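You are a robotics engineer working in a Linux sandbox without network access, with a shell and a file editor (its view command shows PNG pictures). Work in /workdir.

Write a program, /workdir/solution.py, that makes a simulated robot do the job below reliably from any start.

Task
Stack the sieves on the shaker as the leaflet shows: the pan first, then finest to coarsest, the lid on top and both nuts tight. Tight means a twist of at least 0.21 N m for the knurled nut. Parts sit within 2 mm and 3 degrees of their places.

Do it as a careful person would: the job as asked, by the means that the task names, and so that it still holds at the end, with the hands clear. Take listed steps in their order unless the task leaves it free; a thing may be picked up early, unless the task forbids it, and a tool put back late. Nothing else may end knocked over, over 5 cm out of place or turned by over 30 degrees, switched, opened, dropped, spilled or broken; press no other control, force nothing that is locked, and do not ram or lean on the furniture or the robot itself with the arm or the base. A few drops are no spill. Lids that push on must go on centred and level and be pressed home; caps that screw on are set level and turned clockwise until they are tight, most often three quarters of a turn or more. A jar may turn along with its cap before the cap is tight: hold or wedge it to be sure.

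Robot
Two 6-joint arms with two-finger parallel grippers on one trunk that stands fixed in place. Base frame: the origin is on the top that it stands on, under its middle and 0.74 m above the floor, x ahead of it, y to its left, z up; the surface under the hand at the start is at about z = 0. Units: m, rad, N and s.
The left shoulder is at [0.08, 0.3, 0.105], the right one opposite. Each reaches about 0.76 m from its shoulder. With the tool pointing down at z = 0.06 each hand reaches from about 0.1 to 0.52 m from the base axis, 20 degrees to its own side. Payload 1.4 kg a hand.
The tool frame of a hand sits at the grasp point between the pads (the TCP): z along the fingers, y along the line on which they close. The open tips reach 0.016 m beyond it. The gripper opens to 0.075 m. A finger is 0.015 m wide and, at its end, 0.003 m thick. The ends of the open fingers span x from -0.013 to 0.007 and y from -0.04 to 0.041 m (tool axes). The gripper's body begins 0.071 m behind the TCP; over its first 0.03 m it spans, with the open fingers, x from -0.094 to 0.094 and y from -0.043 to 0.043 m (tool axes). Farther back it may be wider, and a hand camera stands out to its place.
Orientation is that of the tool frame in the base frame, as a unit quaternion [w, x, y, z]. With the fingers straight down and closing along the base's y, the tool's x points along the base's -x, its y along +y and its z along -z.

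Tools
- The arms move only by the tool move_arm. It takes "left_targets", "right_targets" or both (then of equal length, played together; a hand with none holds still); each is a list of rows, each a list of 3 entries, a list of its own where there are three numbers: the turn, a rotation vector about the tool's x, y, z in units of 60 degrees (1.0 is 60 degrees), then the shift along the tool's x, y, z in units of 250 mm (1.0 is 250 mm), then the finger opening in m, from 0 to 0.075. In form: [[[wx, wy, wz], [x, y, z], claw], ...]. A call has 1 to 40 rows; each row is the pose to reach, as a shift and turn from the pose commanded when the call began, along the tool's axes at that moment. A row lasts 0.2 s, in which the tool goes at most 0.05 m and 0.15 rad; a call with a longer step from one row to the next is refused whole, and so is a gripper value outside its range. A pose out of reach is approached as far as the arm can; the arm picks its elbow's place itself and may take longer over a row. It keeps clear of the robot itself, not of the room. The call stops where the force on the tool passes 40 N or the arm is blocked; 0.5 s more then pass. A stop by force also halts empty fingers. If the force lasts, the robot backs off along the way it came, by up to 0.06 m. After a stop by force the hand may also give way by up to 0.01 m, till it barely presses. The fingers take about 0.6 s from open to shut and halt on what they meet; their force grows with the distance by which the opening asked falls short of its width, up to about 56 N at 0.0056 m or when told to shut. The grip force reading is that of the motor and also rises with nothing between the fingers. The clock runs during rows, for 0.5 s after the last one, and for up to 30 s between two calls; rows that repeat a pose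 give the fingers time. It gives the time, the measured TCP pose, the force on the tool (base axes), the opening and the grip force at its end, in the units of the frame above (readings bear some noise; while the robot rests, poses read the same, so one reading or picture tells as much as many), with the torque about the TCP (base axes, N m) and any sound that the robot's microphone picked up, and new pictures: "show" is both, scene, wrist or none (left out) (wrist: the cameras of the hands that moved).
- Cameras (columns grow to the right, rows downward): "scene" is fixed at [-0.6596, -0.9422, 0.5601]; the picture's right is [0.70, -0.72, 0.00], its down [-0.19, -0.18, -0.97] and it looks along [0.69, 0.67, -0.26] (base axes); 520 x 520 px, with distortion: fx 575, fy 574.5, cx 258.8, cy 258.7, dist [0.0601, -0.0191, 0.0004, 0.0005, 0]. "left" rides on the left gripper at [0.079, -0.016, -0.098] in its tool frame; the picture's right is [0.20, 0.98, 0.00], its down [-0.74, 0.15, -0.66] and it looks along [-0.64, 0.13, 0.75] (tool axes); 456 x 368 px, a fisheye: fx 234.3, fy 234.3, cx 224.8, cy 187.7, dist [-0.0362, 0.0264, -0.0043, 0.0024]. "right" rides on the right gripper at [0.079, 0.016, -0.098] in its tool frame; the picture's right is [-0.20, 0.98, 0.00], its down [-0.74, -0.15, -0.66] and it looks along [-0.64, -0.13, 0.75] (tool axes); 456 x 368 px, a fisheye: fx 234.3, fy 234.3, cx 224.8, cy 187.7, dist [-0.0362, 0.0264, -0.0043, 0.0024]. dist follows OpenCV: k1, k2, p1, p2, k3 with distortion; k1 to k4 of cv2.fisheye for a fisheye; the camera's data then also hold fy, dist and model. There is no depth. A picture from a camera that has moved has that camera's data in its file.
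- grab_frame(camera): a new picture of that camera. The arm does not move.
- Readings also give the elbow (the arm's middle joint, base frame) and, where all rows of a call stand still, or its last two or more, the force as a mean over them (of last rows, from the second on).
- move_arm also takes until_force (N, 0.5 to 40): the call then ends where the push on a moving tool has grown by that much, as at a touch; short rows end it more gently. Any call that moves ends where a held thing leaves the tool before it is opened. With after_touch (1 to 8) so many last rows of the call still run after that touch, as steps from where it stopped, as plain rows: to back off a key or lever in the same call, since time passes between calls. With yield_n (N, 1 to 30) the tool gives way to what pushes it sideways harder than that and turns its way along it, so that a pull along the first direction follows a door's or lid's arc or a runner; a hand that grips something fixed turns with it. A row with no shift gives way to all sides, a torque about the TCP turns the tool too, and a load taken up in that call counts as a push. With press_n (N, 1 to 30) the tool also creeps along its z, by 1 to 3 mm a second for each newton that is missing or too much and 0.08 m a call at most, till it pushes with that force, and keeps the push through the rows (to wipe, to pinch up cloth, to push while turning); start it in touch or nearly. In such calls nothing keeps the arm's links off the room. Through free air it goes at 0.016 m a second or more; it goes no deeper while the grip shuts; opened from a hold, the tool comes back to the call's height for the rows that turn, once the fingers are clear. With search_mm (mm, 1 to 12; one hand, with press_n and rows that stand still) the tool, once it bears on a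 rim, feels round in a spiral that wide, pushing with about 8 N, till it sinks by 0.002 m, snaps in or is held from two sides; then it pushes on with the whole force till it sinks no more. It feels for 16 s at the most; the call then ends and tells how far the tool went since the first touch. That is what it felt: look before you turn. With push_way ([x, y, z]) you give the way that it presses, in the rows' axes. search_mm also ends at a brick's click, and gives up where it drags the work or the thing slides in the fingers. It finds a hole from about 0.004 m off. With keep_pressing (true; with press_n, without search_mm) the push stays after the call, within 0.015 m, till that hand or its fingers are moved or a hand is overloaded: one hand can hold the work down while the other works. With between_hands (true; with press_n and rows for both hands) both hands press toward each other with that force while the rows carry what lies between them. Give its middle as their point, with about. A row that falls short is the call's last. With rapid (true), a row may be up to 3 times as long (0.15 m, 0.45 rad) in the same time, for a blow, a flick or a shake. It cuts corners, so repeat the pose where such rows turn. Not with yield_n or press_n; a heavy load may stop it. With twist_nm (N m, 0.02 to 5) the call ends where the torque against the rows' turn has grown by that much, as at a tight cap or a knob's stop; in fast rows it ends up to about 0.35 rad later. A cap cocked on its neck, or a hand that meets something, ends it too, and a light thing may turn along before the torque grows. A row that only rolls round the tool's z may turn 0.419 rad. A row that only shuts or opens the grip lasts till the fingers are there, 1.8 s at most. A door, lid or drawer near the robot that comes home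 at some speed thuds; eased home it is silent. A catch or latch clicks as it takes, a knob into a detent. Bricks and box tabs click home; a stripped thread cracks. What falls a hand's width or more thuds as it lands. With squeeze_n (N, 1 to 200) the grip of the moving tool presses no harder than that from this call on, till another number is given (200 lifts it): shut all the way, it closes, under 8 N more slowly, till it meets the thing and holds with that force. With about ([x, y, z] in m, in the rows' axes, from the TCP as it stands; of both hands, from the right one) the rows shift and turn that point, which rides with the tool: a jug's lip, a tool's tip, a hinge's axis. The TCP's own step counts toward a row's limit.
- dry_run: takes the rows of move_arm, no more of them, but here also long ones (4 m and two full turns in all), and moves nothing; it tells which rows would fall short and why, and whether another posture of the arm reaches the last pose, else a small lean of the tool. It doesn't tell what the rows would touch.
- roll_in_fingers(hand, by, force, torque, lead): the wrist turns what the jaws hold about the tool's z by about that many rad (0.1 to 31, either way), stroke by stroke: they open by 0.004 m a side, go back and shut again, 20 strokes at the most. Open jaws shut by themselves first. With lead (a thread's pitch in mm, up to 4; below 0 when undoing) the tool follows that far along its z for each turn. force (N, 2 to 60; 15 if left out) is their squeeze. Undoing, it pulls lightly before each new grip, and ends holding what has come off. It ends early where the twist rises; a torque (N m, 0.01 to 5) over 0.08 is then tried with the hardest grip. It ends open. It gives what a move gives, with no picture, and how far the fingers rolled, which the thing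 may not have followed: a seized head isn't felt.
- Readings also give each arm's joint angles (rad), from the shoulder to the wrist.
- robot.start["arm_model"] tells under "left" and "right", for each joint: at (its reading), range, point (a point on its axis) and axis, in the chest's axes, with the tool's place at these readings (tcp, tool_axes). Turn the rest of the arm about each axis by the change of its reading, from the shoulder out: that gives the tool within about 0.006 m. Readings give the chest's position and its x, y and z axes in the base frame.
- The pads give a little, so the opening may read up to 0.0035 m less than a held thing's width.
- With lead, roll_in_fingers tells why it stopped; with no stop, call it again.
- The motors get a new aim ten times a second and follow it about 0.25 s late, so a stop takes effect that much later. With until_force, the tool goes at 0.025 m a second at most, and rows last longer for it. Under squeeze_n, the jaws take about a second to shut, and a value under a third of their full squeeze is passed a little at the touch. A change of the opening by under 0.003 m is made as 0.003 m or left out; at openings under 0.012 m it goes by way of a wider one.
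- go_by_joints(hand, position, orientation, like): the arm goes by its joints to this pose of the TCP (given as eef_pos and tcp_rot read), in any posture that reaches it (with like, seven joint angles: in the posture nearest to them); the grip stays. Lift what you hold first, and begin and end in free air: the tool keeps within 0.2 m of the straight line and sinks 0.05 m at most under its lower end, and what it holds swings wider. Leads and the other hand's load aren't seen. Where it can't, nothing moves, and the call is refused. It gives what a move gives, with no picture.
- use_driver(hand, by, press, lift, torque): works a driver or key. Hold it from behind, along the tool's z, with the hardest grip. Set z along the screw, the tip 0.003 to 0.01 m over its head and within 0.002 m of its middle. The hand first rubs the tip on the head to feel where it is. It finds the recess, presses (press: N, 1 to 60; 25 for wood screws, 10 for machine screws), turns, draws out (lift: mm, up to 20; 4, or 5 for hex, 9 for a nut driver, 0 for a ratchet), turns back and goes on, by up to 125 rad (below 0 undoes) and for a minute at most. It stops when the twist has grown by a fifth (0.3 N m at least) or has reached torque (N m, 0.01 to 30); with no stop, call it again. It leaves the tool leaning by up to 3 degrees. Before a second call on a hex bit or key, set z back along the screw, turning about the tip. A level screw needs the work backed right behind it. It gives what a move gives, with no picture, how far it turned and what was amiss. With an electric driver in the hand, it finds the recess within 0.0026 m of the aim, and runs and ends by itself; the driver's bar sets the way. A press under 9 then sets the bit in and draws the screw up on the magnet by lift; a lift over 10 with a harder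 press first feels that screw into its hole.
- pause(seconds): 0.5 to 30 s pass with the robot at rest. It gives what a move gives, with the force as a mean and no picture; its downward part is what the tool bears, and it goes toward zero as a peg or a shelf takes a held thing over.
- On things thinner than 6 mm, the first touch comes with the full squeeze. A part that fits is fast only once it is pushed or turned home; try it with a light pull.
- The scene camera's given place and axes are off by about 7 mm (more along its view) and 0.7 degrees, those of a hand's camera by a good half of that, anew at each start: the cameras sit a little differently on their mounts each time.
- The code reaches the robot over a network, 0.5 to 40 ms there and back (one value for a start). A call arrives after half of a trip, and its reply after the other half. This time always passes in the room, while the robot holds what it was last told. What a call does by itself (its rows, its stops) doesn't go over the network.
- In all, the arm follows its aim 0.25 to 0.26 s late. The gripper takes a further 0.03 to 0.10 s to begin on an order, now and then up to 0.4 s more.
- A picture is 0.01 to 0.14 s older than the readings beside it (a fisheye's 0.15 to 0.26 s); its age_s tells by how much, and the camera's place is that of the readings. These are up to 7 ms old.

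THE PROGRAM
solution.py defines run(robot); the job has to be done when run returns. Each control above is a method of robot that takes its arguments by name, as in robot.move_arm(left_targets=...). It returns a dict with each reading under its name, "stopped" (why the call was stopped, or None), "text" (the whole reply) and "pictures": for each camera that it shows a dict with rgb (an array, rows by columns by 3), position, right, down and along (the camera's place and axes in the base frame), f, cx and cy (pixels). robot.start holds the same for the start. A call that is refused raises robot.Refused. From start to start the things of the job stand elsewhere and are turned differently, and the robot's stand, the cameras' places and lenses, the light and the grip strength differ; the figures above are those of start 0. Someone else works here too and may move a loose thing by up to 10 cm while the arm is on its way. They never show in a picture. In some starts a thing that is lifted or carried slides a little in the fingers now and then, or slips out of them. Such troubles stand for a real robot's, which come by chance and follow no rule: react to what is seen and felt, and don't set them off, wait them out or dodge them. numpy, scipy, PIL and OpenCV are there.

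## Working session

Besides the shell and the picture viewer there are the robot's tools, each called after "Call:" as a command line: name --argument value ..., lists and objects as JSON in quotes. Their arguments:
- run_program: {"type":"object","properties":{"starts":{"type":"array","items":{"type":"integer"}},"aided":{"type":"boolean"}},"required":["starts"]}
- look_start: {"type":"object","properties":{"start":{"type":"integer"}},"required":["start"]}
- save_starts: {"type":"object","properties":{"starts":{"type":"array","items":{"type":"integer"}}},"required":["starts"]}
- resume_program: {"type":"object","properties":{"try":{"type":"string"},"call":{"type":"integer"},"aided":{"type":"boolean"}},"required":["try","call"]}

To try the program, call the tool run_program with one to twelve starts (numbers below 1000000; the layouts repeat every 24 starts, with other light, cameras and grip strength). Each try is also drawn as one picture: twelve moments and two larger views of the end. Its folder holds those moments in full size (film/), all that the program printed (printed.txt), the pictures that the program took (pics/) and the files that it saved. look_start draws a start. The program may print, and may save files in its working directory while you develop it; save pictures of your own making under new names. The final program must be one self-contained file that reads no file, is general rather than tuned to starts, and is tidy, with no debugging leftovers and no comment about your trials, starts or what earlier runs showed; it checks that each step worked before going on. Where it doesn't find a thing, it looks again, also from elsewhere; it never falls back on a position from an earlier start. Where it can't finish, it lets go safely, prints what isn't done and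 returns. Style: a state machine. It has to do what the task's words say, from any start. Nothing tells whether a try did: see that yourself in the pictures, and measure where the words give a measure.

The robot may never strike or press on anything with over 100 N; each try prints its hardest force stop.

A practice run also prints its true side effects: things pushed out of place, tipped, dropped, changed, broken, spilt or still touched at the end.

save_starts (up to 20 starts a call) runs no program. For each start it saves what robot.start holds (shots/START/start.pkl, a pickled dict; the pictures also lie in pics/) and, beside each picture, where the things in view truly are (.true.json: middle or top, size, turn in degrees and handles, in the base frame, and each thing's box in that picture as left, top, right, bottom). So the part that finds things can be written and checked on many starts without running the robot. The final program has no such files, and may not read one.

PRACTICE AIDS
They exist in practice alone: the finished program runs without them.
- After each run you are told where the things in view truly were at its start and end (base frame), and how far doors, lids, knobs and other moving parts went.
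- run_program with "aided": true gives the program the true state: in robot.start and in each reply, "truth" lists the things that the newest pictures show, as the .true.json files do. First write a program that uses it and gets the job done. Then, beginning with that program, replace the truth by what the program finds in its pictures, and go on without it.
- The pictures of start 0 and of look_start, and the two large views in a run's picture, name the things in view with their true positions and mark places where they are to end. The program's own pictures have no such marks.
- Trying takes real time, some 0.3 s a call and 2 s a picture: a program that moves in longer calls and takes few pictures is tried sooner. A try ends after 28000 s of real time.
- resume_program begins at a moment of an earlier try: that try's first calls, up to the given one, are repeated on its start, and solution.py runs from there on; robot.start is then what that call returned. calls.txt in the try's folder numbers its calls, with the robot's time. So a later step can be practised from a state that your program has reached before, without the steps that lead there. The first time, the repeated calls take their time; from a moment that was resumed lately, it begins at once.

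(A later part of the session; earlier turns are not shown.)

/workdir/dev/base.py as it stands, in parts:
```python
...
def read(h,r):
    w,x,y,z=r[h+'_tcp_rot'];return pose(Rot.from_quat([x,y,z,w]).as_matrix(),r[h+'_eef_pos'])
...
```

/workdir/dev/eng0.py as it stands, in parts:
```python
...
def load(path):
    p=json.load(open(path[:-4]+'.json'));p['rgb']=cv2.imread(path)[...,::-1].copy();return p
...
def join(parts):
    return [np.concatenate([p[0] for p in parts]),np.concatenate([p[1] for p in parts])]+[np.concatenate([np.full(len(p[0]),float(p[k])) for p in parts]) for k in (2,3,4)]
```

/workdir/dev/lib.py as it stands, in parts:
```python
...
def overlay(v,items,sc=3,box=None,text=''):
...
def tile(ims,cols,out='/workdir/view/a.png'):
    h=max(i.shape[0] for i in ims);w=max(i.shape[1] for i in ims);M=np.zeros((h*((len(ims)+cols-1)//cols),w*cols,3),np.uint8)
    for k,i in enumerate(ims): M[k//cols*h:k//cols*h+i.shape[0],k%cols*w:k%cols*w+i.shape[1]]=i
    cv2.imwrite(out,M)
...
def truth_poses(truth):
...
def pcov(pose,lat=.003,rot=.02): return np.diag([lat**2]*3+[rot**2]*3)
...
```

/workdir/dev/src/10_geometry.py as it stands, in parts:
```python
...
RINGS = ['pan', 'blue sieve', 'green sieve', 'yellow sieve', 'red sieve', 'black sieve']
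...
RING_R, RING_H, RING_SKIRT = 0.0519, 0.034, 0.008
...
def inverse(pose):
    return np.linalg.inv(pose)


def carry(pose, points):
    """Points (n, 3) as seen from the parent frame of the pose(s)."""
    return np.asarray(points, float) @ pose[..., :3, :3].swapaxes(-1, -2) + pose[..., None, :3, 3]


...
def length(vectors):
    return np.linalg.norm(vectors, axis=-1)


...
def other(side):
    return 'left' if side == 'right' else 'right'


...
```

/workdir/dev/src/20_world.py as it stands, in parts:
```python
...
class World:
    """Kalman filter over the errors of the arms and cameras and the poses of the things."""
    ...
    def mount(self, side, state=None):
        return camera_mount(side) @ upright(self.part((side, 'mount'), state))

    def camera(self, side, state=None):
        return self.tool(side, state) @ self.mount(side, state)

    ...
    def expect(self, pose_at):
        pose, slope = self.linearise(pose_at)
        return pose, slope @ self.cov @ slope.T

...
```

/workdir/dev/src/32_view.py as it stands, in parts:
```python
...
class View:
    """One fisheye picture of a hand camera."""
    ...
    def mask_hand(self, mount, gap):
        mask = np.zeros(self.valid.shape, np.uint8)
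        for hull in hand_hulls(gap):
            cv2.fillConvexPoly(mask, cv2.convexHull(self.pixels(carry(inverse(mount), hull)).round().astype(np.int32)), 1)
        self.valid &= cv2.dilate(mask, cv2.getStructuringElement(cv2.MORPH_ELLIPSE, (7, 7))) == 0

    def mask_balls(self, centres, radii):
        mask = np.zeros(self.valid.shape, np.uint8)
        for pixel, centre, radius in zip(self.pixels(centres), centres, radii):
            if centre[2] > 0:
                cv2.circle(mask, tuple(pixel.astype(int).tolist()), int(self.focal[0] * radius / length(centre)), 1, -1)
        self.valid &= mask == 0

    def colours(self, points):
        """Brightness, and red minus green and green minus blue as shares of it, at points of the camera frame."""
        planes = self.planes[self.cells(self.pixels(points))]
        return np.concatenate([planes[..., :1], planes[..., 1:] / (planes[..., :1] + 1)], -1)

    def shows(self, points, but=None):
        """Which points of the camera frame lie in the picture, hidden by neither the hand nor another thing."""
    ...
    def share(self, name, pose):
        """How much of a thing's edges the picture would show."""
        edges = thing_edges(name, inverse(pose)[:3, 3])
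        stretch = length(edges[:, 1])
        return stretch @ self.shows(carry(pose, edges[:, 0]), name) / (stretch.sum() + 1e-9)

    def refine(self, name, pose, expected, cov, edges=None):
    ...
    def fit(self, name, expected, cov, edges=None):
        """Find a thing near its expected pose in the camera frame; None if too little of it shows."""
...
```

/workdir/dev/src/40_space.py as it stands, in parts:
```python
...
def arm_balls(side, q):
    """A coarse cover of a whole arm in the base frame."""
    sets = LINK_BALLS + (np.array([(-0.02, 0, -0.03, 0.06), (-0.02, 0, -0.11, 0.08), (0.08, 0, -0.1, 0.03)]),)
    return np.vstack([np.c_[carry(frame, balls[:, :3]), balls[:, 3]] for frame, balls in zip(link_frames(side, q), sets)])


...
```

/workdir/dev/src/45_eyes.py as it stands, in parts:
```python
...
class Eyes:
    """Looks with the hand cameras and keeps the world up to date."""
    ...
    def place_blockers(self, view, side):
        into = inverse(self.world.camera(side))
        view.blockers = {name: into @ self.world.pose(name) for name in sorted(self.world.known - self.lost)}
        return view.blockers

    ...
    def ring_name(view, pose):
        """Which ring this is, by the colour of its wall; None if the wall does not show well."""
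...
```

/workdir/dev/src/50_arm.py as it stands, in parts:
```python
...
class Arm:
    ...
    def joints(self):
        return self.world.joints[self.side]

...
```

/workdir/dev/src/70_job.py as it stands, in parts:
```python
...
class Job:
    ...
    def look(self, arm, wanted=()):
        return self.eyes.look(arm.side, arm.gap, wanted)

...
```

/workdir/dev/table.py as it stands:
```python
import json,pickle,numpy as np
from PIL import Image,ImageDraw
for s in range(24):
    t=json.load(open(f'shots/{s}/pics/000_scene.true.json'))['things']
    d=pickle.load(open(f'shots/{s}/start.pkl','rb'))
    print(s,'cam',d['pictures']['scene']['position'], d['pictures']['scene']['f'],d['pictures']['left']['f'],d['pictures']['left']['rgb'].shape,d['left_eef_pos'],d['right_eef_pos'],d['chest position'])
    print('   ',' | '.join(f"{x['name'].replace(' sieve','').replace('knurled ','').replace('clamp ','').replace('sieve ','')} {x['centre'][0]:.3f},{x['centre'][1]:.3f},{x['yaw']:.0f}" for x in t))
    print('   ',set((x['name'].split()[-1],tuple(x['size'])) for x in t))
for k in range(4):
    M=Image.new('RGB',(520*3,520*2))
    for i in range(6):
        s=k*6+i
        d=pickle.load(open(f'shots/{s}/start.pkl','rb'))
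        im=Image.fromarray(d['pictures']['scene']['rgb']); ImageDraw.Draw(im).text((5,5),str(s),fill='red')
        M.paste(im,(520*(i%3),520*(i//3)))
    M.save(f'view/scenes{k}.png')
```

```bash
cd /workdir && cat dev/logger.py dev/lib.py dev/x20.py dev/x14.py dev/x17.py; python dev/table.py | head -60
```

```text
# ---- development only
import pickle,copy,time
np.set_printoptions(precision=4,suppress=True,linewidth=200)
LOG=[];TNAME={'sieve pan':'pan','clamp lid':'lid'};TRUTH=[None]
_look=Eyes.look
def look(self,side,gap,wanted=(),picture=None):
    truth=self.robot.start.get('truth')
    if picture is None:
        r=self.robot.grab_frame(camera=side);picture=r['pictures'][side];truth=r.get('truth');t=r.get('t')
    else: t=0
    e=dict(side=side,gap=gap,wanted=list(wanted),truth=truth,t=t,world=copy.deepcopy(self.world.__dict__),eyes={k:copy.deepcopy(v) for k,v in self.__dict__.items() if k not in('robot','world')},tag=TAG[0],
           pic={k:(cv2.imencode('.png',v)[1].tobytes() if k=='rgb' else v) for k,v in picture.items()})
    fits=_look(self,side,gap,wanted,picture)
    e['fits']={n:dict(f.__dict__) for n,f in fits.items()};e['after']={n:self.world.pose(n) for n in self.world.known};e['lost']=set(self.lost);e['tool']=self.world.tool(side)
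    with open('log.pkl','ab') as f: pickle.dump(e,f)
    TRUTH[0]=truth
    return fits
Eyes.look=look
TAG=['']
def true_centre(name,near):
    c=[np.array(t['centre']) for t in TRUTH[0] or [] if TNAME.get(t['name'],t['name'])==('knurled nut' if name in NUTS else name)]
    return min(c,key=lambda p:length(p-near)) if c else None
def errors(job):
    out=''
    for n in PARTS:
        if n not in job.world.known: out+=f' {n[:3]}:--';continue
        p=job.world.pose(n)[:3,3];c=true_centre(n,p)
        out+=f' {n[:3]}:'+('?' if c is None else f'{1000*length(c[:2]-p[:2]):.0f}')+('L' if n in job.eyes.lost else '')
    return out
import glob,pickle,json,time,sys,os
exec(compile(''.join(open(f).read() for f in sorted(glob.glob('/workdir/dev/src/*.py'))),'src','exec'))
np.set_printoptions(precision=4,suppress=True,linewidth=200)
def loadpic(path):
    p=json.load(open(path[:-4]+'.json'));p['rgb']=cv2.imread(path)[...,::-1].copy();return p
def overlay(v,items,sc=3,box=None,text=''):
    im=cv2.resize(np.clip(v.rgb,0,255).astype(np.uint8)[...,::-1],None,fx=sc,fy=sc,interpolation=cv2.INTER_CUBIC)
    for name,pose,edges in items:
        e=v.visible(name,pose,edges)
        if len(e)<2: continue
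        px,n,st=v.project(e,pose);o,t=v.offsets(e,px,n,.8)
        for p,k in zip(px,t): cv2.circle(im,tuple(np.round(((p+.5)*sc-.5)*16).astype(int)),12,(0,255,0) if k>.45 else (0,0,255),-1,cv2.LINE_AA,4)
    if box: im=im[box[1]*sc:box[3]*sc,box[0]*sc:box[2]*sc].copy()
    cv2.putText(im,text,(5,15),0,.5,(255,0,255),1);return im
def tile(ims,cols,out='/workdir/view/a.png'):
    h=max(i.shape[0] for i in ims);w=max(i.shape[1] for i in ims);M=np.zeros((h*((len(ims)+cols-1)//cols),w*cols,3),np.uint8)
    for k,i in enumerate(ims): M[k//cols*h:k//cols*h+i.shape[0],k%cols*w:k%cols*w+i.shape[1]]=i
    cv2.imwrite(out,M)
def getp(k): return globals()[k] if isinstance(k,str) else (CIRCLES.get(k[0]) or globals()[k[0]])[k[1]]
def setp(k,v):
    if isinstance(k,str): globals()[k]=v
    else: (CIRCLES.get(k[0]) or globals()[k[0]])[k[1]]=v
def tune(obs,free,reaches=(2.5,1.8,1.3,1,.8,.8),sd=.003,nominal=None):
    """obs: list of [view, [(name, T_world, edgefn or None)], camera pose inverse (world in cam), prior sd(6)] ; free: constants"""
    p0=np.array([getp(k) for k in free]);T0=nominal or [o[2].copy() for o in obs];n=len(free)
    for reach in reaches:
        H=np.eye(n)/sd**2;g=-(np.array([getp(k) for k in free])-p0)/sd**2;back=[];sc=[]
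        for o,t0 in zip(obs,T0):
            v,items,T,ps=o;Hh=np.zeros((n+6,n+6));gg=np.zeros(n+6);tw=ts=1e-9
            for name,P,fn in items:
                pose=T@P;eye=inverse(pose)[:3,3];f=(lambda:thing_edges(name,eye)) if fn is None else fn
                e=f();m=v.shows(carry(pose,e[:,0]),name);e0=e[m]
                if len(e0)<5: continue
                px,nr,st=v.project(e0,pose);off,tr=v.offsets(e0,px,nr,reach);J=[]
                for k in free:
                    x=getp(k);setp(k,x+1e-7);e1=f();setp(k,x)
                    J.append(((v.pixels(carry(pose,e1[m][:,0]))-px)*nr).sum(1)/1e-7 if len(e1)==len(e) else 0*off)
                M=v.motion(e0,pose,nr);M[:,3:]+=np.cross(pose[:3,3]-T[:3,3],M[:,:3]);J=np.c_[np.array(J).T.reshape(len(off),n),M];W=J.T*tr*np.minimum(st/3,1)/(1.2*reach)**2
                Hh+=W@J;gg+=W@off;tw+=tr@st;ts+=st.sum()
            S=np.linalg.inv(ps) if np.ndim(ps)==2 else np.diag(1/np.square(ps));Hh[n:,n:]+=S;gg[n:]-=S@step_between(t0,T);A=np.linalg.inv(Hh[n:,n:]);B=Hh[:n,n:]
            H+=Hh[:n,:n]-B@A@B.T;g+=gg[:n]-B@A@gg[n:];back.append((A,B,gg[n:]));sc.append(tw/ts)
        d=np.linalg.solve(H,g) if n else g
        for k,x in zip(free,d): setp(k,getp(k)+x)
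        for o,(A,B,gg) in zip(obs,back): o[2]=nudge(o[2],A@(gg-B.T@d))
    e=np.sqrt(np.diag(np.linalg.inv(H))) if n else []
    print(' '.join(f"{k if isinstance(k,str) else k[0]+str(k[1])}={getp(k)*1000:.2f}({s*1000:.2f})" for k,s in zip(free,e)),'score %.2f..%.2f..%.2f'%(min(sc),np.median(sc),max(sc)))
    return sc
def world0(side,q):
    w=World({s:np.array(q) for s in SIDES})
    w.mean[w.slot['left','zero']]=np.radians([0,-.48,.75,-3,-.68,2.45]);w.mean[w.slot['right','zero']]=np.radians([.6,-.3,.5,-2,.4,1.2])
    w.mean[w.slot['left','base']]=[-.011,.0038,0];w.mean[w.slot['right','base']]=[-.005,0,0]
    w.mean[w.slot['left','mount']]=np.array([-2.6,0,-.2,-5,2.5,1.8])/1000;w.mean[w.slot['right','mount']]=np.array([1.7,-2.9,3.1,1,2.5,-6.4])/1000
    return w
TNAME={'sieve pan':'pan','clamp lid':'lid'}
def truth_poses(truth):
    out={};nuts=list(NUTS)
    for t in truth:
        n=TNAME.get(t['name'],t['name'])
        if n=='knurled nut': n=nuts.pop(0)
        if n not in PARTS: continue
        h=NUT_H if n in NUTS else KNOB_TOP if n=='lid' else RING_H
        z=t['centre'][2]-h/2
        out[n]=upright([*t['centre'][:2],0 if abs(z)<.0015 else z,0,0,np.radians(t['yaw']) if n=='lid' else 0])
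    return out
def pcov(pose,lat=.003,rot=.02): return np.diag([lat**2]*3+[rot**2]*3)
def circ(*names): return [(n,i) for n in names for i in (0,1)]
def run(robot):
    job=Job(robot)
    try: job.survey()
    except Setback as e: print('SETBACK',e)
    print(errors(job),six_of(job.world.pose('shaker'))[[0,1,5]],job.arms['left'].reply['t'],job.arms['right'].reply['t'])
np.set_printoptions(precision=4,suppress=True,linewidth=200)
import pickle
def run(robot):
    w=World({s:read_joints(robot.start,s) for s in SIDES});A={s:Arm(robot,w,s) for s in SIDES};log=[]
    w.mean[w.slot['left','zero']]=np.radians([0,-.48,.75,-3,-.68,2.45]);w.mean[w.slot['right','zero']]=np.radians([.6,-.3,.5,-2,.4,1.2])
    w.mean[w.slot['left','base']]=[-.011,.0038,0];w.mean[w.slot['right','base']]=[-.005,0,0]
    key={n:n for n in RINGS};key['pan']='sieve pan';key['lid']='clamp lid'
    def tr(r,n): return ([t for t in r['truth'] if t['name']==key[n]]+[None])[0]
    def refresh():
        r=robot.grab_frame(camera='scene')
        for n in key:
            t=tr(r,n)
            if t: w.put(n,upright([*t['centre'][:2],t['foot_top_z'][0],0,0,np.radians(t['yaw'])]),[0]*6)
    refresh()
    w.put('shaker',shift([.3677,.0099,0]),[0]*6);S=np.array([.3677,.0099,0])
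    def snap(a,n,tag):
        r=robot.grab_frame(camera=a.side);t=tr(r,n);log.append((tag,n,a.side,a.joints.copy(),a.gap,r['pictures'][a.side],r['truth']));return t
    def go(a,pose,load=None,op=None):
        st=Space(w,a.side,w.standing()).route(stance_of(a.tool),stance_of(pose),a.opening,load);a.travel(st);return len(st)
    def park(a):
        az=.8*SIDES[a.side];go(a,stance_pose([*(arm_base(a.side)[:2]+.2*np.array([np.cos(az),np.sin(az)])),.16,az,.1]))
    for a in A.values(): a.anchor()
    for a in A.values(): park(a)
    todo=list((('pan','right',(0,0)),('blue sieve','left',(0,0)),('green sieve','right',(.002,0)),('yellow sieve','left',(0,.002)),('red sieve','left',(-.003,0)),('black sieve','left',(.003,.003))))
    while todo:
        n,side,off=todo[0]
        if w.pose(n)[2,3]>.02: todo.pop(0);continue
        top=max([.047]+[w.pose(m)[2,3]+.027 for m in RINGS if w.pose(m)[2,3]>.02])
        a=A[side];s=-SIDES[side];tilt=.62;P=w.pose(n)
        G=lambda c,ps:shift(c)@turn(Z,ps)@stance_pose([-.004,s*.051,.030,0,tilt])
        sp=Space(w,side,w.standing([n]));pss=bearing(side,P[:3,3])+np.linspace(-.8,.8,17)
        cl=[min(sp.clearance(np.array([rise(z)@G(P[:3,3],p) for z in (0,.03,.07)]),.03,table=False).min(),.03)-.003*abs(p-pss[8]) for p in pss];g=G(P[:3,3],pss[np.argmax(cl)])
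        a.opening=.03;go(a,rise(.06)@g);a.move(rise(.025)@g);a.settle(rise(.025)@g,tries=1);a.ease(blend(a.tool,g,5),4);a.grip(0.);print(a.gap,a.reply[side+'_grasp_force'],a.reply['t'],step_between(g,a.tool));w.attach(n,side,[0]*6)
        try: a.move(rise(.07)@g)
        except Setback as e:
            print('LOST',e,a.reply['t'],a.tool[2,3]);a.grip(.03);refresh();continue
        load=(n,w.in_tool(n));t=snap(a,n,'lift');print(n,a.gap,t['centre'],t['tilt'],w.pose(n)[:3,3],a.reply[side+'_wrist_force'])
        ps=s*1.15;aim=S+[*off,top+.007+.008]
        go(a,G(aim+[-.09,0,.012],ps),load);snap(a,n,'front');a.move(G(aim+[0,0,.012],ps),.05);want=aim+[0,0,.017];a.move(G(aim,ps))
        for i in range(2):
            a.settle(G(aim,ps));t=snap(a,n,'above');print('  above',t['centre'],t['tilt'],(1000*step_between(G(aim,ps),a.tool)[:3]).round(1),np.degrees(a.sag).round(1));aim=aim+want-t['centre']+step_between(G(aim,ps),a.tool)[:3]
        a.settle(G(aim,ps))
        for k in range(3):
            a.ease(blend(G(aim,ps),G(aim-[0,0,.008],ps),4),3);aim-=[0,0,.008];t=tr(a.reply,n);print('  down',t and (t['centre'],t['tilt']),(1000*step_between(G(aim,ps),a.tool)[:3]).round(1),a.reply[side+'_wrist_force'])
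        snap(a,n,'down');a.grip(.018);t=tr(a.reply,n);print('  open',t and (t['centre'],t['tilt']))
        here=a.tool;a.ease(blend(here,rise(.012)@here,3),2);a.move(rise(.035)@here);t=snap(a,n,'left');print('  left',t['centre'],t['tilt'],t['foot_top_z'],a.reply['t'])
        w.put(n,shift([*t['centre'][:2],t['centre'][2]-.017]),[0]*6);top=t['centre'][2]+.017-.008
        a.move(shift([-.07,0,0])@a.tool);snap(a,n,'back');park(a)
        pickle.dump(log,open('log.pkl','wb'))
np.set_printoptions(precision=4,suppress=True,linewidth=200)
import pickle
def run(robot):
    w=World({s:read_joints(robot.start,s) for s in SIDES});A={s:Arm(robot,w,s) for s in SIDES};log=[]
    w.mean[w.slot['left','zero']]=np.radians([0,-.48,.75,-3,-.68,2.45]);w.mean[w.slot['right','zero']]=np.radians([.6,-.3,.5,-2,.4,1.2])
    w.mean[w.slot['left','base']]=[-.011,.0038,0];w.mean[w.slot['right','base']]=[-.005,0,0]
    key={n:n for n in RINGS};key['pan']='sieve pan';key['lid']='clamp lid'
    def tr(r,n): return ([t for t in r['truth'] if t['name']==key[n]]+[None])[0]
    def refresh():
        r=robot.grab_frame(camera='scene')
        for n in key:
            t=tr(r,n)
            if t: w.put(n,upright([*t['centre'][:2],t['foot_top_z'][0],0,0,np.radians(t['yaw'])]),[0]*6)
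    refresh()
    w.put('shaker',shift([.3677,.0099,0]),[0]*6);S=np.array([.3677,.0099,0])
    def snap(a,n,tag):
        r=robot.grab_frame(camera=a.side);t=tr(r,n);log.append((tag,n,a.side,a.joints.copy(),a.gap,r['pictures'][a.side],r['truth']));return t
    def go(a,pose,load=None,op=None):
        st=Space(w,a.side,w.standing()).route(stance_of(a.tool),stance_of(pose),a.opening,load);a.travel(st);return len(st)
    def park(a):
        az=.8*SIDES[a.side];go(a,stance_pose([*(arm_base(a.side)[:2]+.2*np.array([np.cos(az),np.sin(az)])),.16,az,.1]))
    for a in A.values(): a.anchor()
    for a in A.values(): park(a)
    a=A['right'];n='lid';side='right';tilt=.75
    G=lambda c,ps:shift(c)@turn(Z,ps)@rise(.028)@stance_pose([0,0,0,0,tilt])@shift([0,0,-.008])
    while True:
        P=w.pose(n);ps0=np.radians(45)+yaw_of(P)-np.radians(100);g=G(P[:3,3],ps0)
        a.opening=.045;go(a,rise(.09)@g);snap(a,n,'hover');a.move(rise(.02)@g);snap(a,n,'near');a.ease(blend(a.tool,g,4),4);a.grip(0.);snap(a,n,'shut');w.attach(n,side,[0]*6)
        try: a.move(rise(.08)@g);break
        except Setback as e:
            print('LOST',e,a.reply['t'],a.tool[2,3]);a.grip(.045);refresh()
    load=(n,w.in_tool(n));t=snap(a,n,'lift');print(a.gap,t,w.pose(n)[:3,3])
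    ps=ps0+np.pi/2-np.radians(t['yaw']);aim=S+[0,0,.25]
    go(a,G(aim+[0,0,.02],ps),load);snap(a,n,'high');a.move(G(aim,ps));want=aim+[0,0,.019]
    for i in range(2):
        a.settle(G(aim,ps),tries=2);t=snap(a,n,'above');print('above',t['centre'],t['yaw'],t['tilt']);aim=aim+want-t['centre']+step_between(G(aim,ps),a.tool)[:3];ps+=np.radians(90-t['yaw'])
    for off,dy in (((0,0),0),((.002,0),0),((0,.003),0),((0,0),2),((.004,0),0)):
        c=aim+[*off,0];p=ps+np.radians(dy);a.settle(G(c,p),tries=1);t=tr(a.reply,n);print(off,dy,t['centre'],t['yaw'],t['tilt'])
        for k in range(2):
            a.ease(blend(G(c,p),G(c-[0,0,.012],p),4),3);c=c-[0,0,.012];t=tr(a.reply,n);print('  down',t['centre'],t['yaw'],t['tilt'],(1000*step_between(G(c,p),a.tool)[:3]).round(1),a.reply[side+'_wrist_force'])
        if off==(0,0): snap(a,n,'down')
        a.ease(blend(G(c,p),G(aim+[0,0,.003],ps),5),2)
    pickle.dump(log,open('log.pkl','wb'))
0 cam [-0.6596 -0.9422  0.5601] 575.0 234.3 (368, 456, 3) [0.3977, 0.2933, 0.1164] [0.3979, -0.295, 0.1244] [-0.0001, 0.0001, 0.105]
    pan 0.405,-0.407,177 | blue 0.236,0.183,-61 | green 0.299,-0.246,-84 | yellow 0.392,0.381,-91 | red 0.248,0.393,-2 | black 0.432,0.231,-131 | lid 0.486,-0.186,100 | nut 0.300,-0.147,-75 | nut 0.250,0.032,-48 | leaflet 0.670,0.312,-90
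    {('leaflet', (0.42, 0.193, 0.265)), ('nut', (0.028, 0.028, 0.015)), ('pan', (0.104, 0.104, 0.034)), ('sieve', (0.104, 0.104, 0.034)), ('lid', (0.164, 0.108, 0.038))}
1 cam [-0.4593 -0.509   0.5754] 433.4 234.3 (368, 456, 3) [0.3974, 0.294, 0.1172] [0.3971, -0.2949, 0.1248] [-0.0001, 0.0, 0.1052]
    pan 0.277,-0.160,97 | blue 0.207,0.260,-32 | green 0.122,0.091,18 | yellow 0.392,0.524,145 | red 0.177,0.436,-62 | black 0.378,0.327,-45 | lid 0.500,-0.142,-25 | nut 0.194,-0.037,-60 | nut 0.333,-0.051,-33 | leaflet 0.670,0.419,-91
    {('leaflet', (0.42, 0.193, 0.265)), ('nut', (0.028, 0.028, 0.015)), ('pan', (0.104, 0.104, 0.034)), ('sieve', (0.104, 0.104, 0.034)), ('lid', (0.164, 0.108, 0.038))}
2 cam [-0.3084 -0.681   0.4077] 445.4 234.3 (368, 456, 3) [0.3982, 0.2939, 0.1173] [0.3972, -0.294, 0.1249] [0.0, 0.0001, 0.105]
    pan 0.283,-0.223,88 | blue 0.247,0.308,36 | green 0.175,-0.077,-99 | yellow 0.424,0.520,-48 | red 0.176,0.475,98 | black 0.445,0.300,102 | lid 0.451,-0.062,-160 | nut 0.104,0.073,116 | nut 0.493,0.134,170 | leaflet 0.624,0.459,-90
    {('leaflet', (0.42, 0.193, 0.265)), ('nut', (0.028, 0.028, 0.015)), ('pan', (0.104, 0.104, 0.034)), ('sieve', (0.104, 0.104, 0.034)), ('lid', (0.164, 0.108, 0.038))}
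3 cam [-0.1455 -0.7117  0.6311] 538.3 234.3 (368, 456, 3) [0.3972, 0.2944, 0.1429] [0.3985, -0.2939, 0.1245] [-0.0001, 0.0, 0.1051]
    pan 0.131,-0.126,30 | blue 0.243,0.364,-145 | green 0.320,0.015,-111 | yellow 0.430,0.599,-171 | red 0.183,0.603,127 | black 0.434,0.449,90 | lid 0.512,-0.049,-168 | nut 0.181,0.128,104 | nut 0.121,0.030,151 | leaflet 0.664,0.585,-91
    {('leaflet', (0.42, 0.193, 0.265)), ('nut', (0.028, 0.028, 0.015)), ('pan', (0.104, 0.104, 0.034)), ('sieve', (0.104, 0.104, 0.034)), ('lid', (0.164, 0.108, 0.038))}
4 cam [-0.4164 -0.9372  0.7354] 642.8 234.3 (368, 456, 3) [0.3977, 0.2981, 0.1325] [0.3973, -0.2947, 0.1258] [0.0001, -0.0001, 0.1051]
    pan 0.168,-0.097,109 | blue 0.309,0.394,-56 | green 0.149,0.130,102 | yellow 0.478,0.401,99 | red 0.191,0.568,-112 | black 0.538,0.220,-121 | lid 0.422,-0.118,180 | nut 0.156,0.253,82 | nut 0.298,0.499,179 | leaflet 0.667,0.540,-90
    {('leaflet', (0.42, 0.193, 0.265)), ('nut', (0.028, 0.028, 0.015)), ('pan', (0.104, 0.104, 0.034)), ('sieve', (0.104, 0.104, 0.034)), ('lid', (0.164, 0.108, 0.038))}
5 cam [-0.6082 -0.9659  0.5271] 621.7 234.3 (368, 456, 3) [0.3971, 0.2935, 0.1175] [0.3976, -0.2943, 0.1248] [0.0, -0.0, 0.1051]
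    pan 0.247,-0.349,-81 | blue 0.191,0.138,35 | green 0.188,-0.073,-102 | yellow 0.524,0.025,153 | red 0.290,0.336,-96 | black 0.463,0.182,116 | lid 0.513,-0.294,-98 | nut 0.442,0.349,159 | nut 0.329,-0.170,-142 | leaflet 0.658,0.359,-89
    {('leaflet', (0.42, 0.193, 0.265)), ('nut', (0.028, 0.028, 0.015)), ('pan', (0.104, 0.104, 0.034)), ('sieve', (0.104, 0.104, 0.034)), ('lid', (0.164, 0.108, 0.038))}
6 cam [ 0.0714 -0.0115  1.2405] 443.7 234.3 (368, 456, 3) [0.3984, 0.2948, 0.1106] [0.1883, -0.6298, 0.1174] [0.0, -0.0, 0.105]
    pan 0.350,-0.613,113 | blue 0.118,-0.141,154 | green 0.211,-0.367,115 | yellow 0.442,0.189,156 | red 0.256,0.180,-164 | black 0.422,0.028,-173 | lid 0.539,-0.434,175 | nut 0.420,-0.360,74 | nut 0.192,0.046,-147 | leaflet 0.669,0.153,-90
    {('leaflet', (0.42, 0.193, 0.265)), ('nut', (0.028, 0.028, 0.015)), ('pan', (0.104, 0.104, 0.034)), ('sieve', (0.104, 0.104, 0.034)), ('lid', (0.164, 0.108, 0.038))}
7 cam [-0.1068  0.0197  1.5917] 647.1 234.3 (368, 456, 3) [0.397, 0.2944, 0.118] [0.3983, -0.294, 0.1257] [-0.0001, 0.0, 0.105]
    pan 0.427,-0.334,-98 | blue 0.219,0.270,-80 | green 0.139,-0.029,-93 | yellow 0.455,0.449,77 | red 0.220,0.477,-149 | black 0.459,0.260,-78 | lid 0.566,-0.130,77 | nut 0.226,0.129,54 | nut 0.247,-0.021,-130 | leaflet 0.667,0.440,-90
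    {('leaflet', (0.42, 0.193, 0.265)), ('nut', (0.028, 0.028, 0.015)), ('pan', (0.104, 0.104, 0.034)), ('sieve', (0.104, 0.104, 0.034)), ('lid', (0.164, 0.108, 0.038))}
8 cam [-1.0556 -1.2101  1.4972] 687.9 234.3 (368, 456, 3) [0.3983, 0.2928, 0.1175] [0.3977, -0.2936, 0.1247] [0.0001, -0.0001, 0.1049]
    pan 0.249,-0.261,8 | blue 0.288,0.274,-107 | green 0.216,-0.116,120 | yellow 0.418,0.470,-82 | red 0.162,0.431,91 | black 0.444,0.253,-65 | lid 0.519,-0.168,-123 | nut 0.185,0.200,95 | nut 0.173,0.007,15 | leaflet 0.650,0.434,-91
    {('leaflet', (0.42, 0.193, 0.265)), ('nut', (0.028, 0.028, 0.015)), ('pan', (0.104, 0.104, 0.034)), ('sieve', (0.104, 0.104, 0.034)), ('lid', (0.164, 0.108, 0.038))}
9 cam [-1.1713 -1.6486  0.65  ] 687.9 234.3 (368, 456, 3) [0.3971, 0.2941, 0.1183] [0.3972, -0.2944, 0.1251] [-0.0, 0.0, 0.1051]
    pan 0.233,-0.352,-55 | blue 0.227,0.141,74 | green 0.210,-0.158,-156 | yellow 0.443,0.442,-29 | red 0.246,0.336,92 | black 0.447,0.204,-103 | lid 0.512,-0.180,74 | nut 0.222,0.017,118 | leaflet 0.662,0.340,-92
    {('leaflet', (0.42, 0.193, 0.265)), ('nut', (0.028, 0.028, 0.015)), ('pan', (0.104, 0.104, 0.034)), ('sieve', (0.104, 0.104, 0.034)), ('lid', (0.164, 0.108, 0.038))}
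10 cam [-0.1182 -0.0602  1.5346] 652.8 234.3 (368, 456, 3) [0.3983, 0.2939, 0.1173] [0.3977, -0.2944, 0.1245] [0.0002, 0.0001, 0.105]
    pan 0.393,-0.405,-92 | blue 0.174,-0.027,35 | green 0.225,-0.222,121 | yellow 0.461,0.296,-138 | red 0.253,0.309,136 | black 0.477,0.134,11 | lid 0.562,-0.257,-71 | nut 0.372,-0.199,18 | nut 0.197,0.128,48 | leaflet 0.674,0.320,-90
    {('leaflet', (0.42, 0.193, 0.265)), ('nut', (0.028, 0.028, 0.015)), ('pan', (0.104, 0.104, 0.034)), ('sieve', (0.104, 0.104, 0.034)), ('lid', (0.164, 0.108, 0.038))}
11 cam [0.0195 0.0471 1.2069] 451.5 234.3 (368, 456, 3) [0.398, 0.2936, 0.1174] [0.397, -0.2949, 0.1249] [-0.0001, -0.0001, 0.105]
    pan 0.354,-0.323,-125 | blue 0.195,0.278,-19 | green 0.275,-0.075,-152 | yellow 0.439,0.522,-161 | red 0.149,0.450,-132 | black 0.432,0.346,-12 | lid 0.545,-0.107,-51 | nut 0.118,0.141,-58 | nut 0.238,0.094,-92 | leaflet 0.648,0.351,-89
    {('leaflet', (0.42, 0.193, 0.265)), ('nut', (0.028, 0.028, 0.015)), ('pan', (0.104, 0.104, 0.034)), ('sieve', (0.104, 0.104, 0.034)), ('lid', (0.164, 0.108, 0.038))}
12 cam [-0.4369 -0.511   0.6315] 405.6 234.3 (368, 456, 3) [0.1958, 0.5237, 0.1232] [0.3977, -0.2948, 0.1254] [0.0002, -0.0, 0.1049]
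    pan 0.353,-0.238,-180 | blue 0.208,0.447,-44 | green 0.307,0.014,152 | yellow 0.417,0.597,112 | red 0.165,0.609,-123 | black 0.374,0.422,73 | lid 0.494,-0.102,8 | nut 0.227,0.281,108 | nut 0.141,0.166,111
    {('nut', (0.028, 0.028, 0.015)), ('pan', (0.104, 0.104, 0.034)), ('sieve', (0.104, 0.104, 0.034)), ('lid', (0.164, 0.108, 0.038))}
13 cam [-0.1432 -0.4333  0.9839] 565.9 234.3 (368, 456, 3) [0.3968, 0.2937, 0.1175] [0.3973, -0.2946, 0.1251] [-0.0, 0.0, 0.105]
    pan 0.325,-0.258,-109 | blue 0.269,0.285,167 | green 0.163,0.037,-24 | yellow 0.393,0.470,-156 | red 0.185,0.490,-121 | black 0.408,0.324,11 | lid 0.537,-0.159,39 | nut 0.144,0.212,-143 | nut 0.349,-0.050,-79 | leaflet 0.671,0.442,-90
    {('leaflet', (0.42, 0.193, 0.265)), ('nut', (0.028, 0.028, 0.015)), ('pan', (0.104, 0.104, 0.034)), ('sieve', (0.104, 0.104, 0.034)), ('lid', (0.164, 0.108, 0.038))}
14 cam [-0.8598 -1.2601  0.6542] 687.9 234.3 (368, 456, 3) [0.3966, 0.2939, 0.1177] [0.3976, -0.2946, 0.1245] [0.0001, -0.0, 0.1049]
    pan 0.349,-0.276,-36 | blue 0.199,0.200,84 | green 0.190,-0.008,-10 | yellow 0.408,0.316,-150 | red 0.192,0.394,88 | black 0.524,0.046,110 | lid 0.525,-0.301,-99 | nut 0.296,-0.164,154 | nut 0.156,0.103,-42 | leaflet 0.652,0.341,-92
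    {('leaflet', (0.42, 0.193, 0.265)), ('nut', (0.028, 0.028, 0.015)), ('pan', (0.104, 0.104, 0.034)), ('sieve', (0.104, 0.104, 0.034)), ('lid', (0.164, 0.108, 0.038))}
15 cam [-0.0512  0.3658  1.3108] 366.9 234.3 (368, 456, 3) [0.4019, 0.3001, 0.1159] [0.3975, -0.2941, 0.1244] [-0.0, -0.0002, 0.105]
    pan 0.237,-0.051,95 | blue 0.131,0.462,83 | green 0.294,0.113,5 | yellow 0.411,0.534,11 | red 0.176,0.621,-120 | black 0.529,0.354,180 | lid 0.459,0.080,-101 | nut 0.210,0.203,-179
    {('nut', (0.028, 0.028, 0.015)), ('pan', (0.104, 0.104, 0.034)), ('sieve', (0.104, 0.104, 0.034)), ('lid', (0.164, 0.108, 0.038))}
16 cam [-0.0854  0.0275  1.2068] 510.0 234.3 (368, 456, 3) [0.397, 0.2939, 0.1171] [0.3975, -0.2944, 0.1246] [-0.0001, 0.0001, 0.105]
    pan 0.230,-0.358,-20 | blue 0.204,0.103,134 | green 0.163,-0.161,-102 | yellow 0.449,0.260,-19 | red 0.268,0.285,-14 | black 0.481,0.081,-14 | lid 0.495,-0.376,139 | nut 0.493,-0.100,-122 | nut 0.339,-0.237,-119 | leaflet 0.667,0.240,-90
    {('leaflet', (0.42, 0.193, 0.265)), ('nut', (0.028, 0.028, 0.015)), ('pan', (0.104, 0.104, 0.034)), ('sieve', (0.104, 0.104, 0.034)), ('lid', (0.164, 0.108, 0.038))}
17 cam [-0.9266 -1.0417  0.8281] 687.9 234.3 (368, 456, 3) [0.3887, 0.2209, 0.1237] [0.3995, -0.2944, 0.1273] [-0.0001, 0.0001, 0.1049]
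    pan 0.337,-0.008,93 | blue 0.533,0.254,123 | green 0.142,0.123,9 | yellow 0.430,0.489,-16 | red 0.273,0.388,-106 | black 0.114,0.535,165 | lid 0.518,-0.066,-140 | nut 0.203,0.277,87 | nut 0.257,0.292,14 | leaflet 0.666,0.556,-90
    {('leaflet', (0.42, 0.193, 0.265)), ('nut', (0.028, 0.028, 0.015)), ('pan', (0.104, 0.104, 0.034)), ('sieve', (0.104, 0.104, 0.034)), ('lid', (0.164, 0.108, 0.038))}
18 cam [-0.0846 -0.0012  0.6263] 235.9 234.3 (368, 456, 3) [0.3978, 0.2947, 0.119] [0.3974, -0.2944, 0.1254] [-0.0, 0.0001, 0.1051]
    pan 0.285,-0.371,101 | blue 0.231,0.120,-10 | green 0.391,-0.190,-83 | yellow 0.444,0.366,51 | red 0.267,0.298,125 | black 0.438,0.199,-61 | lid 0.565,-0.179,-59 | nut 0.493,0.042,-126 | nut 0.193,-0.111,110 | leaflet 0.642,0.346,-91
    {('leaflet', (0.42, 0.193, 0.265)), ('nut', (0.028, 0.028, 0.015)), ('pan', (0.104, 0.104, 0.034)), ('sieve', (0.104, 0.104, 0.034)), ('lid', (0.164, 0.108, 0.038))}
19 cam [-0.0715 -0.4454  1.0398] 427.8 234.3 (368, 456, 3) [0.3977, 0.2939, 0.118] [0.398, -0.2944, 0.1248] [0.0, 0.0001, 0.105]
    pan 0.269,-0.370,-60 | blue 0.299,0.187,-15 | green 0.381,-0.200,-170 | yellow 0.490,0.384,99 | red 0.239,0.422,26 | black 0.489,0.238,-91 | lid 0.581,-0.254,35 | nut 0.172,0.059,160 | nut 0.143,0.162,78 | leaflet 0.667,0.399,-91
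    {('leaflet', (0.42, 0.193, 0.265)), ('nut', (0.028, 0.028, 0.015)), ('pan', (0.104, 0.104, 0.034)), ('sieve', (0.104, 0.104, 0.034)), ('lid', (0.164, 0.108, 0.038))}
```

View /workdir/start0/pics/000_scene.png

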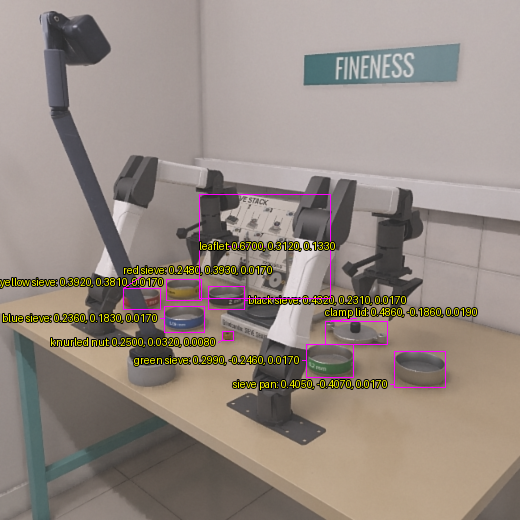

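```bash
cd /workdir && cat > dev/replay.py <<'EOF'
exec(open('/workdir/dev/lib.py').read())
import copy
def entries(path):
    out=[]
    with open(path,'rb') as f:
        while True:
            try: out.append(pickle.load(f))
            except EOFError: return out
def picture(e):
    p=dict(e['pic']);p['rgb']=cv2.imdecode(np.frombuffer(p['rgb'],np.uint8),1);return p
def restore(e):
    w=World.__new__(World);w.__dict__.update(copy.deepcopy(e['world']))
    y=Eyes.__new__(Eyes);y.__dict__.update(copy.deepcopy(e['eyes']));y.world=w;y.robot=None
    return w,y
def view_of(e,w,y):
    side=e['side'];v=View(picture(e),y.gains[side]);v.mask_hand(w.mount(side),e['gap'])
    balls=arm_balls(other(side),w.joints[other(side)]);v.mask_balls(carry(inverse(w.camera(side)),balls[:,:3]),balls[:,3]);y.place_blockers(v,side);return v
EOF
cat > dev/t27.py <<'EOF'
exec(open('/workdir/dev/replay.py').read())
# colours of true rings in survey pictures
rows={n:[] for n in RINGS}
for d in sorted(glob.glob('/workdir/runs/018_*')):
    E=entries(d+'/log.pkl')
    for k,e in enumerate(E):
        w,y=restore(e);y.look(e['side'],e['gap'],[],picture(e));v=view_of(e,w,y);side=e['side']
        T=truth_poses(e['truth']);into=inverse(w.camera(side));v.blockers.update({n:into@P for n,P in T.items()})
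        for n in RINGS:
            if n not in T: continue
            ex,cov=w.expect(lambda s:inverse(w.camera(side,s))@T[n]);cov+=pcov(ex,.005,.005)
            if v.share(n,ex)<.5 or length(ex[:3,3])>.55: continue
            f=v.fit(n,ex,cov)
            if not f or f.score<.55: continue
            pose=f.pose;eye=inverse(pose)[:3,3];ang=np.arctan2(eye[1],eye[0])+np.linspace(-.9,.9,31)
            pts=carry(pose,np.c_[RING_R*np.cos(ang),RING_R*np.sin(ang),np.full(31,.021)]);pts=pts[v.shows(pts,n)]
            if len(pts)<15: continue
            c=np.median(v.colours(pts),0);g=v.refine('ring',f.pose,ex,cov)
            b=v.blockers.pop(n);nm=y.ring_name(v,f.pose);v.blockers[n]=b
            rows[n].append((d[-7:],k,c,f.score,g.score if g else 0,(length(eye[:2])-RING_R)/eye[2],length(eye),nm))
pickle.dump(rows,open('/workdir/dev/cols.pkl','wb'))
for n,r in rows.items():
    C=np.array([x[2] for x in r]);print(n,len(r),'named',sum(x[7]==n for x in r),'wrong',sum(x[7] not in(n,None) for x in r));print(np.percentile(C,[0,5,50,95,100],axis=0).T.round(2),np.percentile([x[3] for x in r],[5,50]),np.percentile([x[4] for x in r],[5,50]))
EOF
time python dev/t27.py
```

```text
pan 30 named 22 wrong 0
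[[ 94.07  95.27 106.45 120.9  142.33]
 [  0.15   0.15   0.16   0.17   0.17]
 [  0.18   0.19   0.2    0.21   0.22]] [0.6252 0.743 ] [0.5215 0.759 ]
blue sieve 28 named 10 wrong 0
[[ 75.5   82.13 100.43 119.02 125.72]
 [ -0.13  -0.09  -0.04   0.07   0.1 ]
 [ -0.37  -0.28  -0.17  -0.01   0.06]] [0.6582 0.7787] [0.6231 0.7787]
green sieve 31 named 25 wrong 0
[[ 70.07  72.96  83.57 100.89 131.28]
 [ -0.35  -0.34  -0.26  -0.07  -0.02]
 [  0.27   0.3    0.4    0.46   0.48]] [0.597  0.6915] [0.5743 0.6703]
yellow sieve 46 named 41 wrong 0
[[ 80.27  83.14 110.2  131.16 137.59]
 [  0.21   0.24   0.26   0.27   0.28]
 [  0.5    0.53   0.64   0.7    0.73]] [0.6303 0.7921] [0.     0.7106]
red sieve 24 named 12 wrong 0
[[ 77.28  80.49  97.71 112.05 113.18]
 [  0.38   0.44   0.64   0.86   0.88]
 [  0.1    0.1    0.12   0.14   0.15]] [0.7056 0.7732] [0.6495 0.7157]
black sieve 44 named 38 wrong 0
[[ 56.21  58.79  66.35  92.27 124.39]
 [  0.07   0.08   0.1    0.12   0.13]
 [  0.07   0.07   0.09   0.12   0.15]] [0.6766 0.7665] [0.5356 0.6863]
real	1m1.941s
user	1m21.417s
sys	0m0.679s
```

```bash
cd /workdir && cat > dev/t28.py <<'EOF'
exec(open('/workdir/dev/replay.py').read())
d=sys.argv[1];E=entries(d+'/log.pkl');ims=[]
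for k,e in enumerate(E):
    w,y=restore(e);v=view_of(e,w,y)
    ims.append(overlay(v,[(n,f['pose'],None) for n,f in e['fits'].items()],1,text=f"{k} {e['side']} "+' '.join(n[:3] for n in e['fits'])))
tile(ims,4)
EOF
python dev/t28.py runs/018_start1
```

```text
(no output)
```

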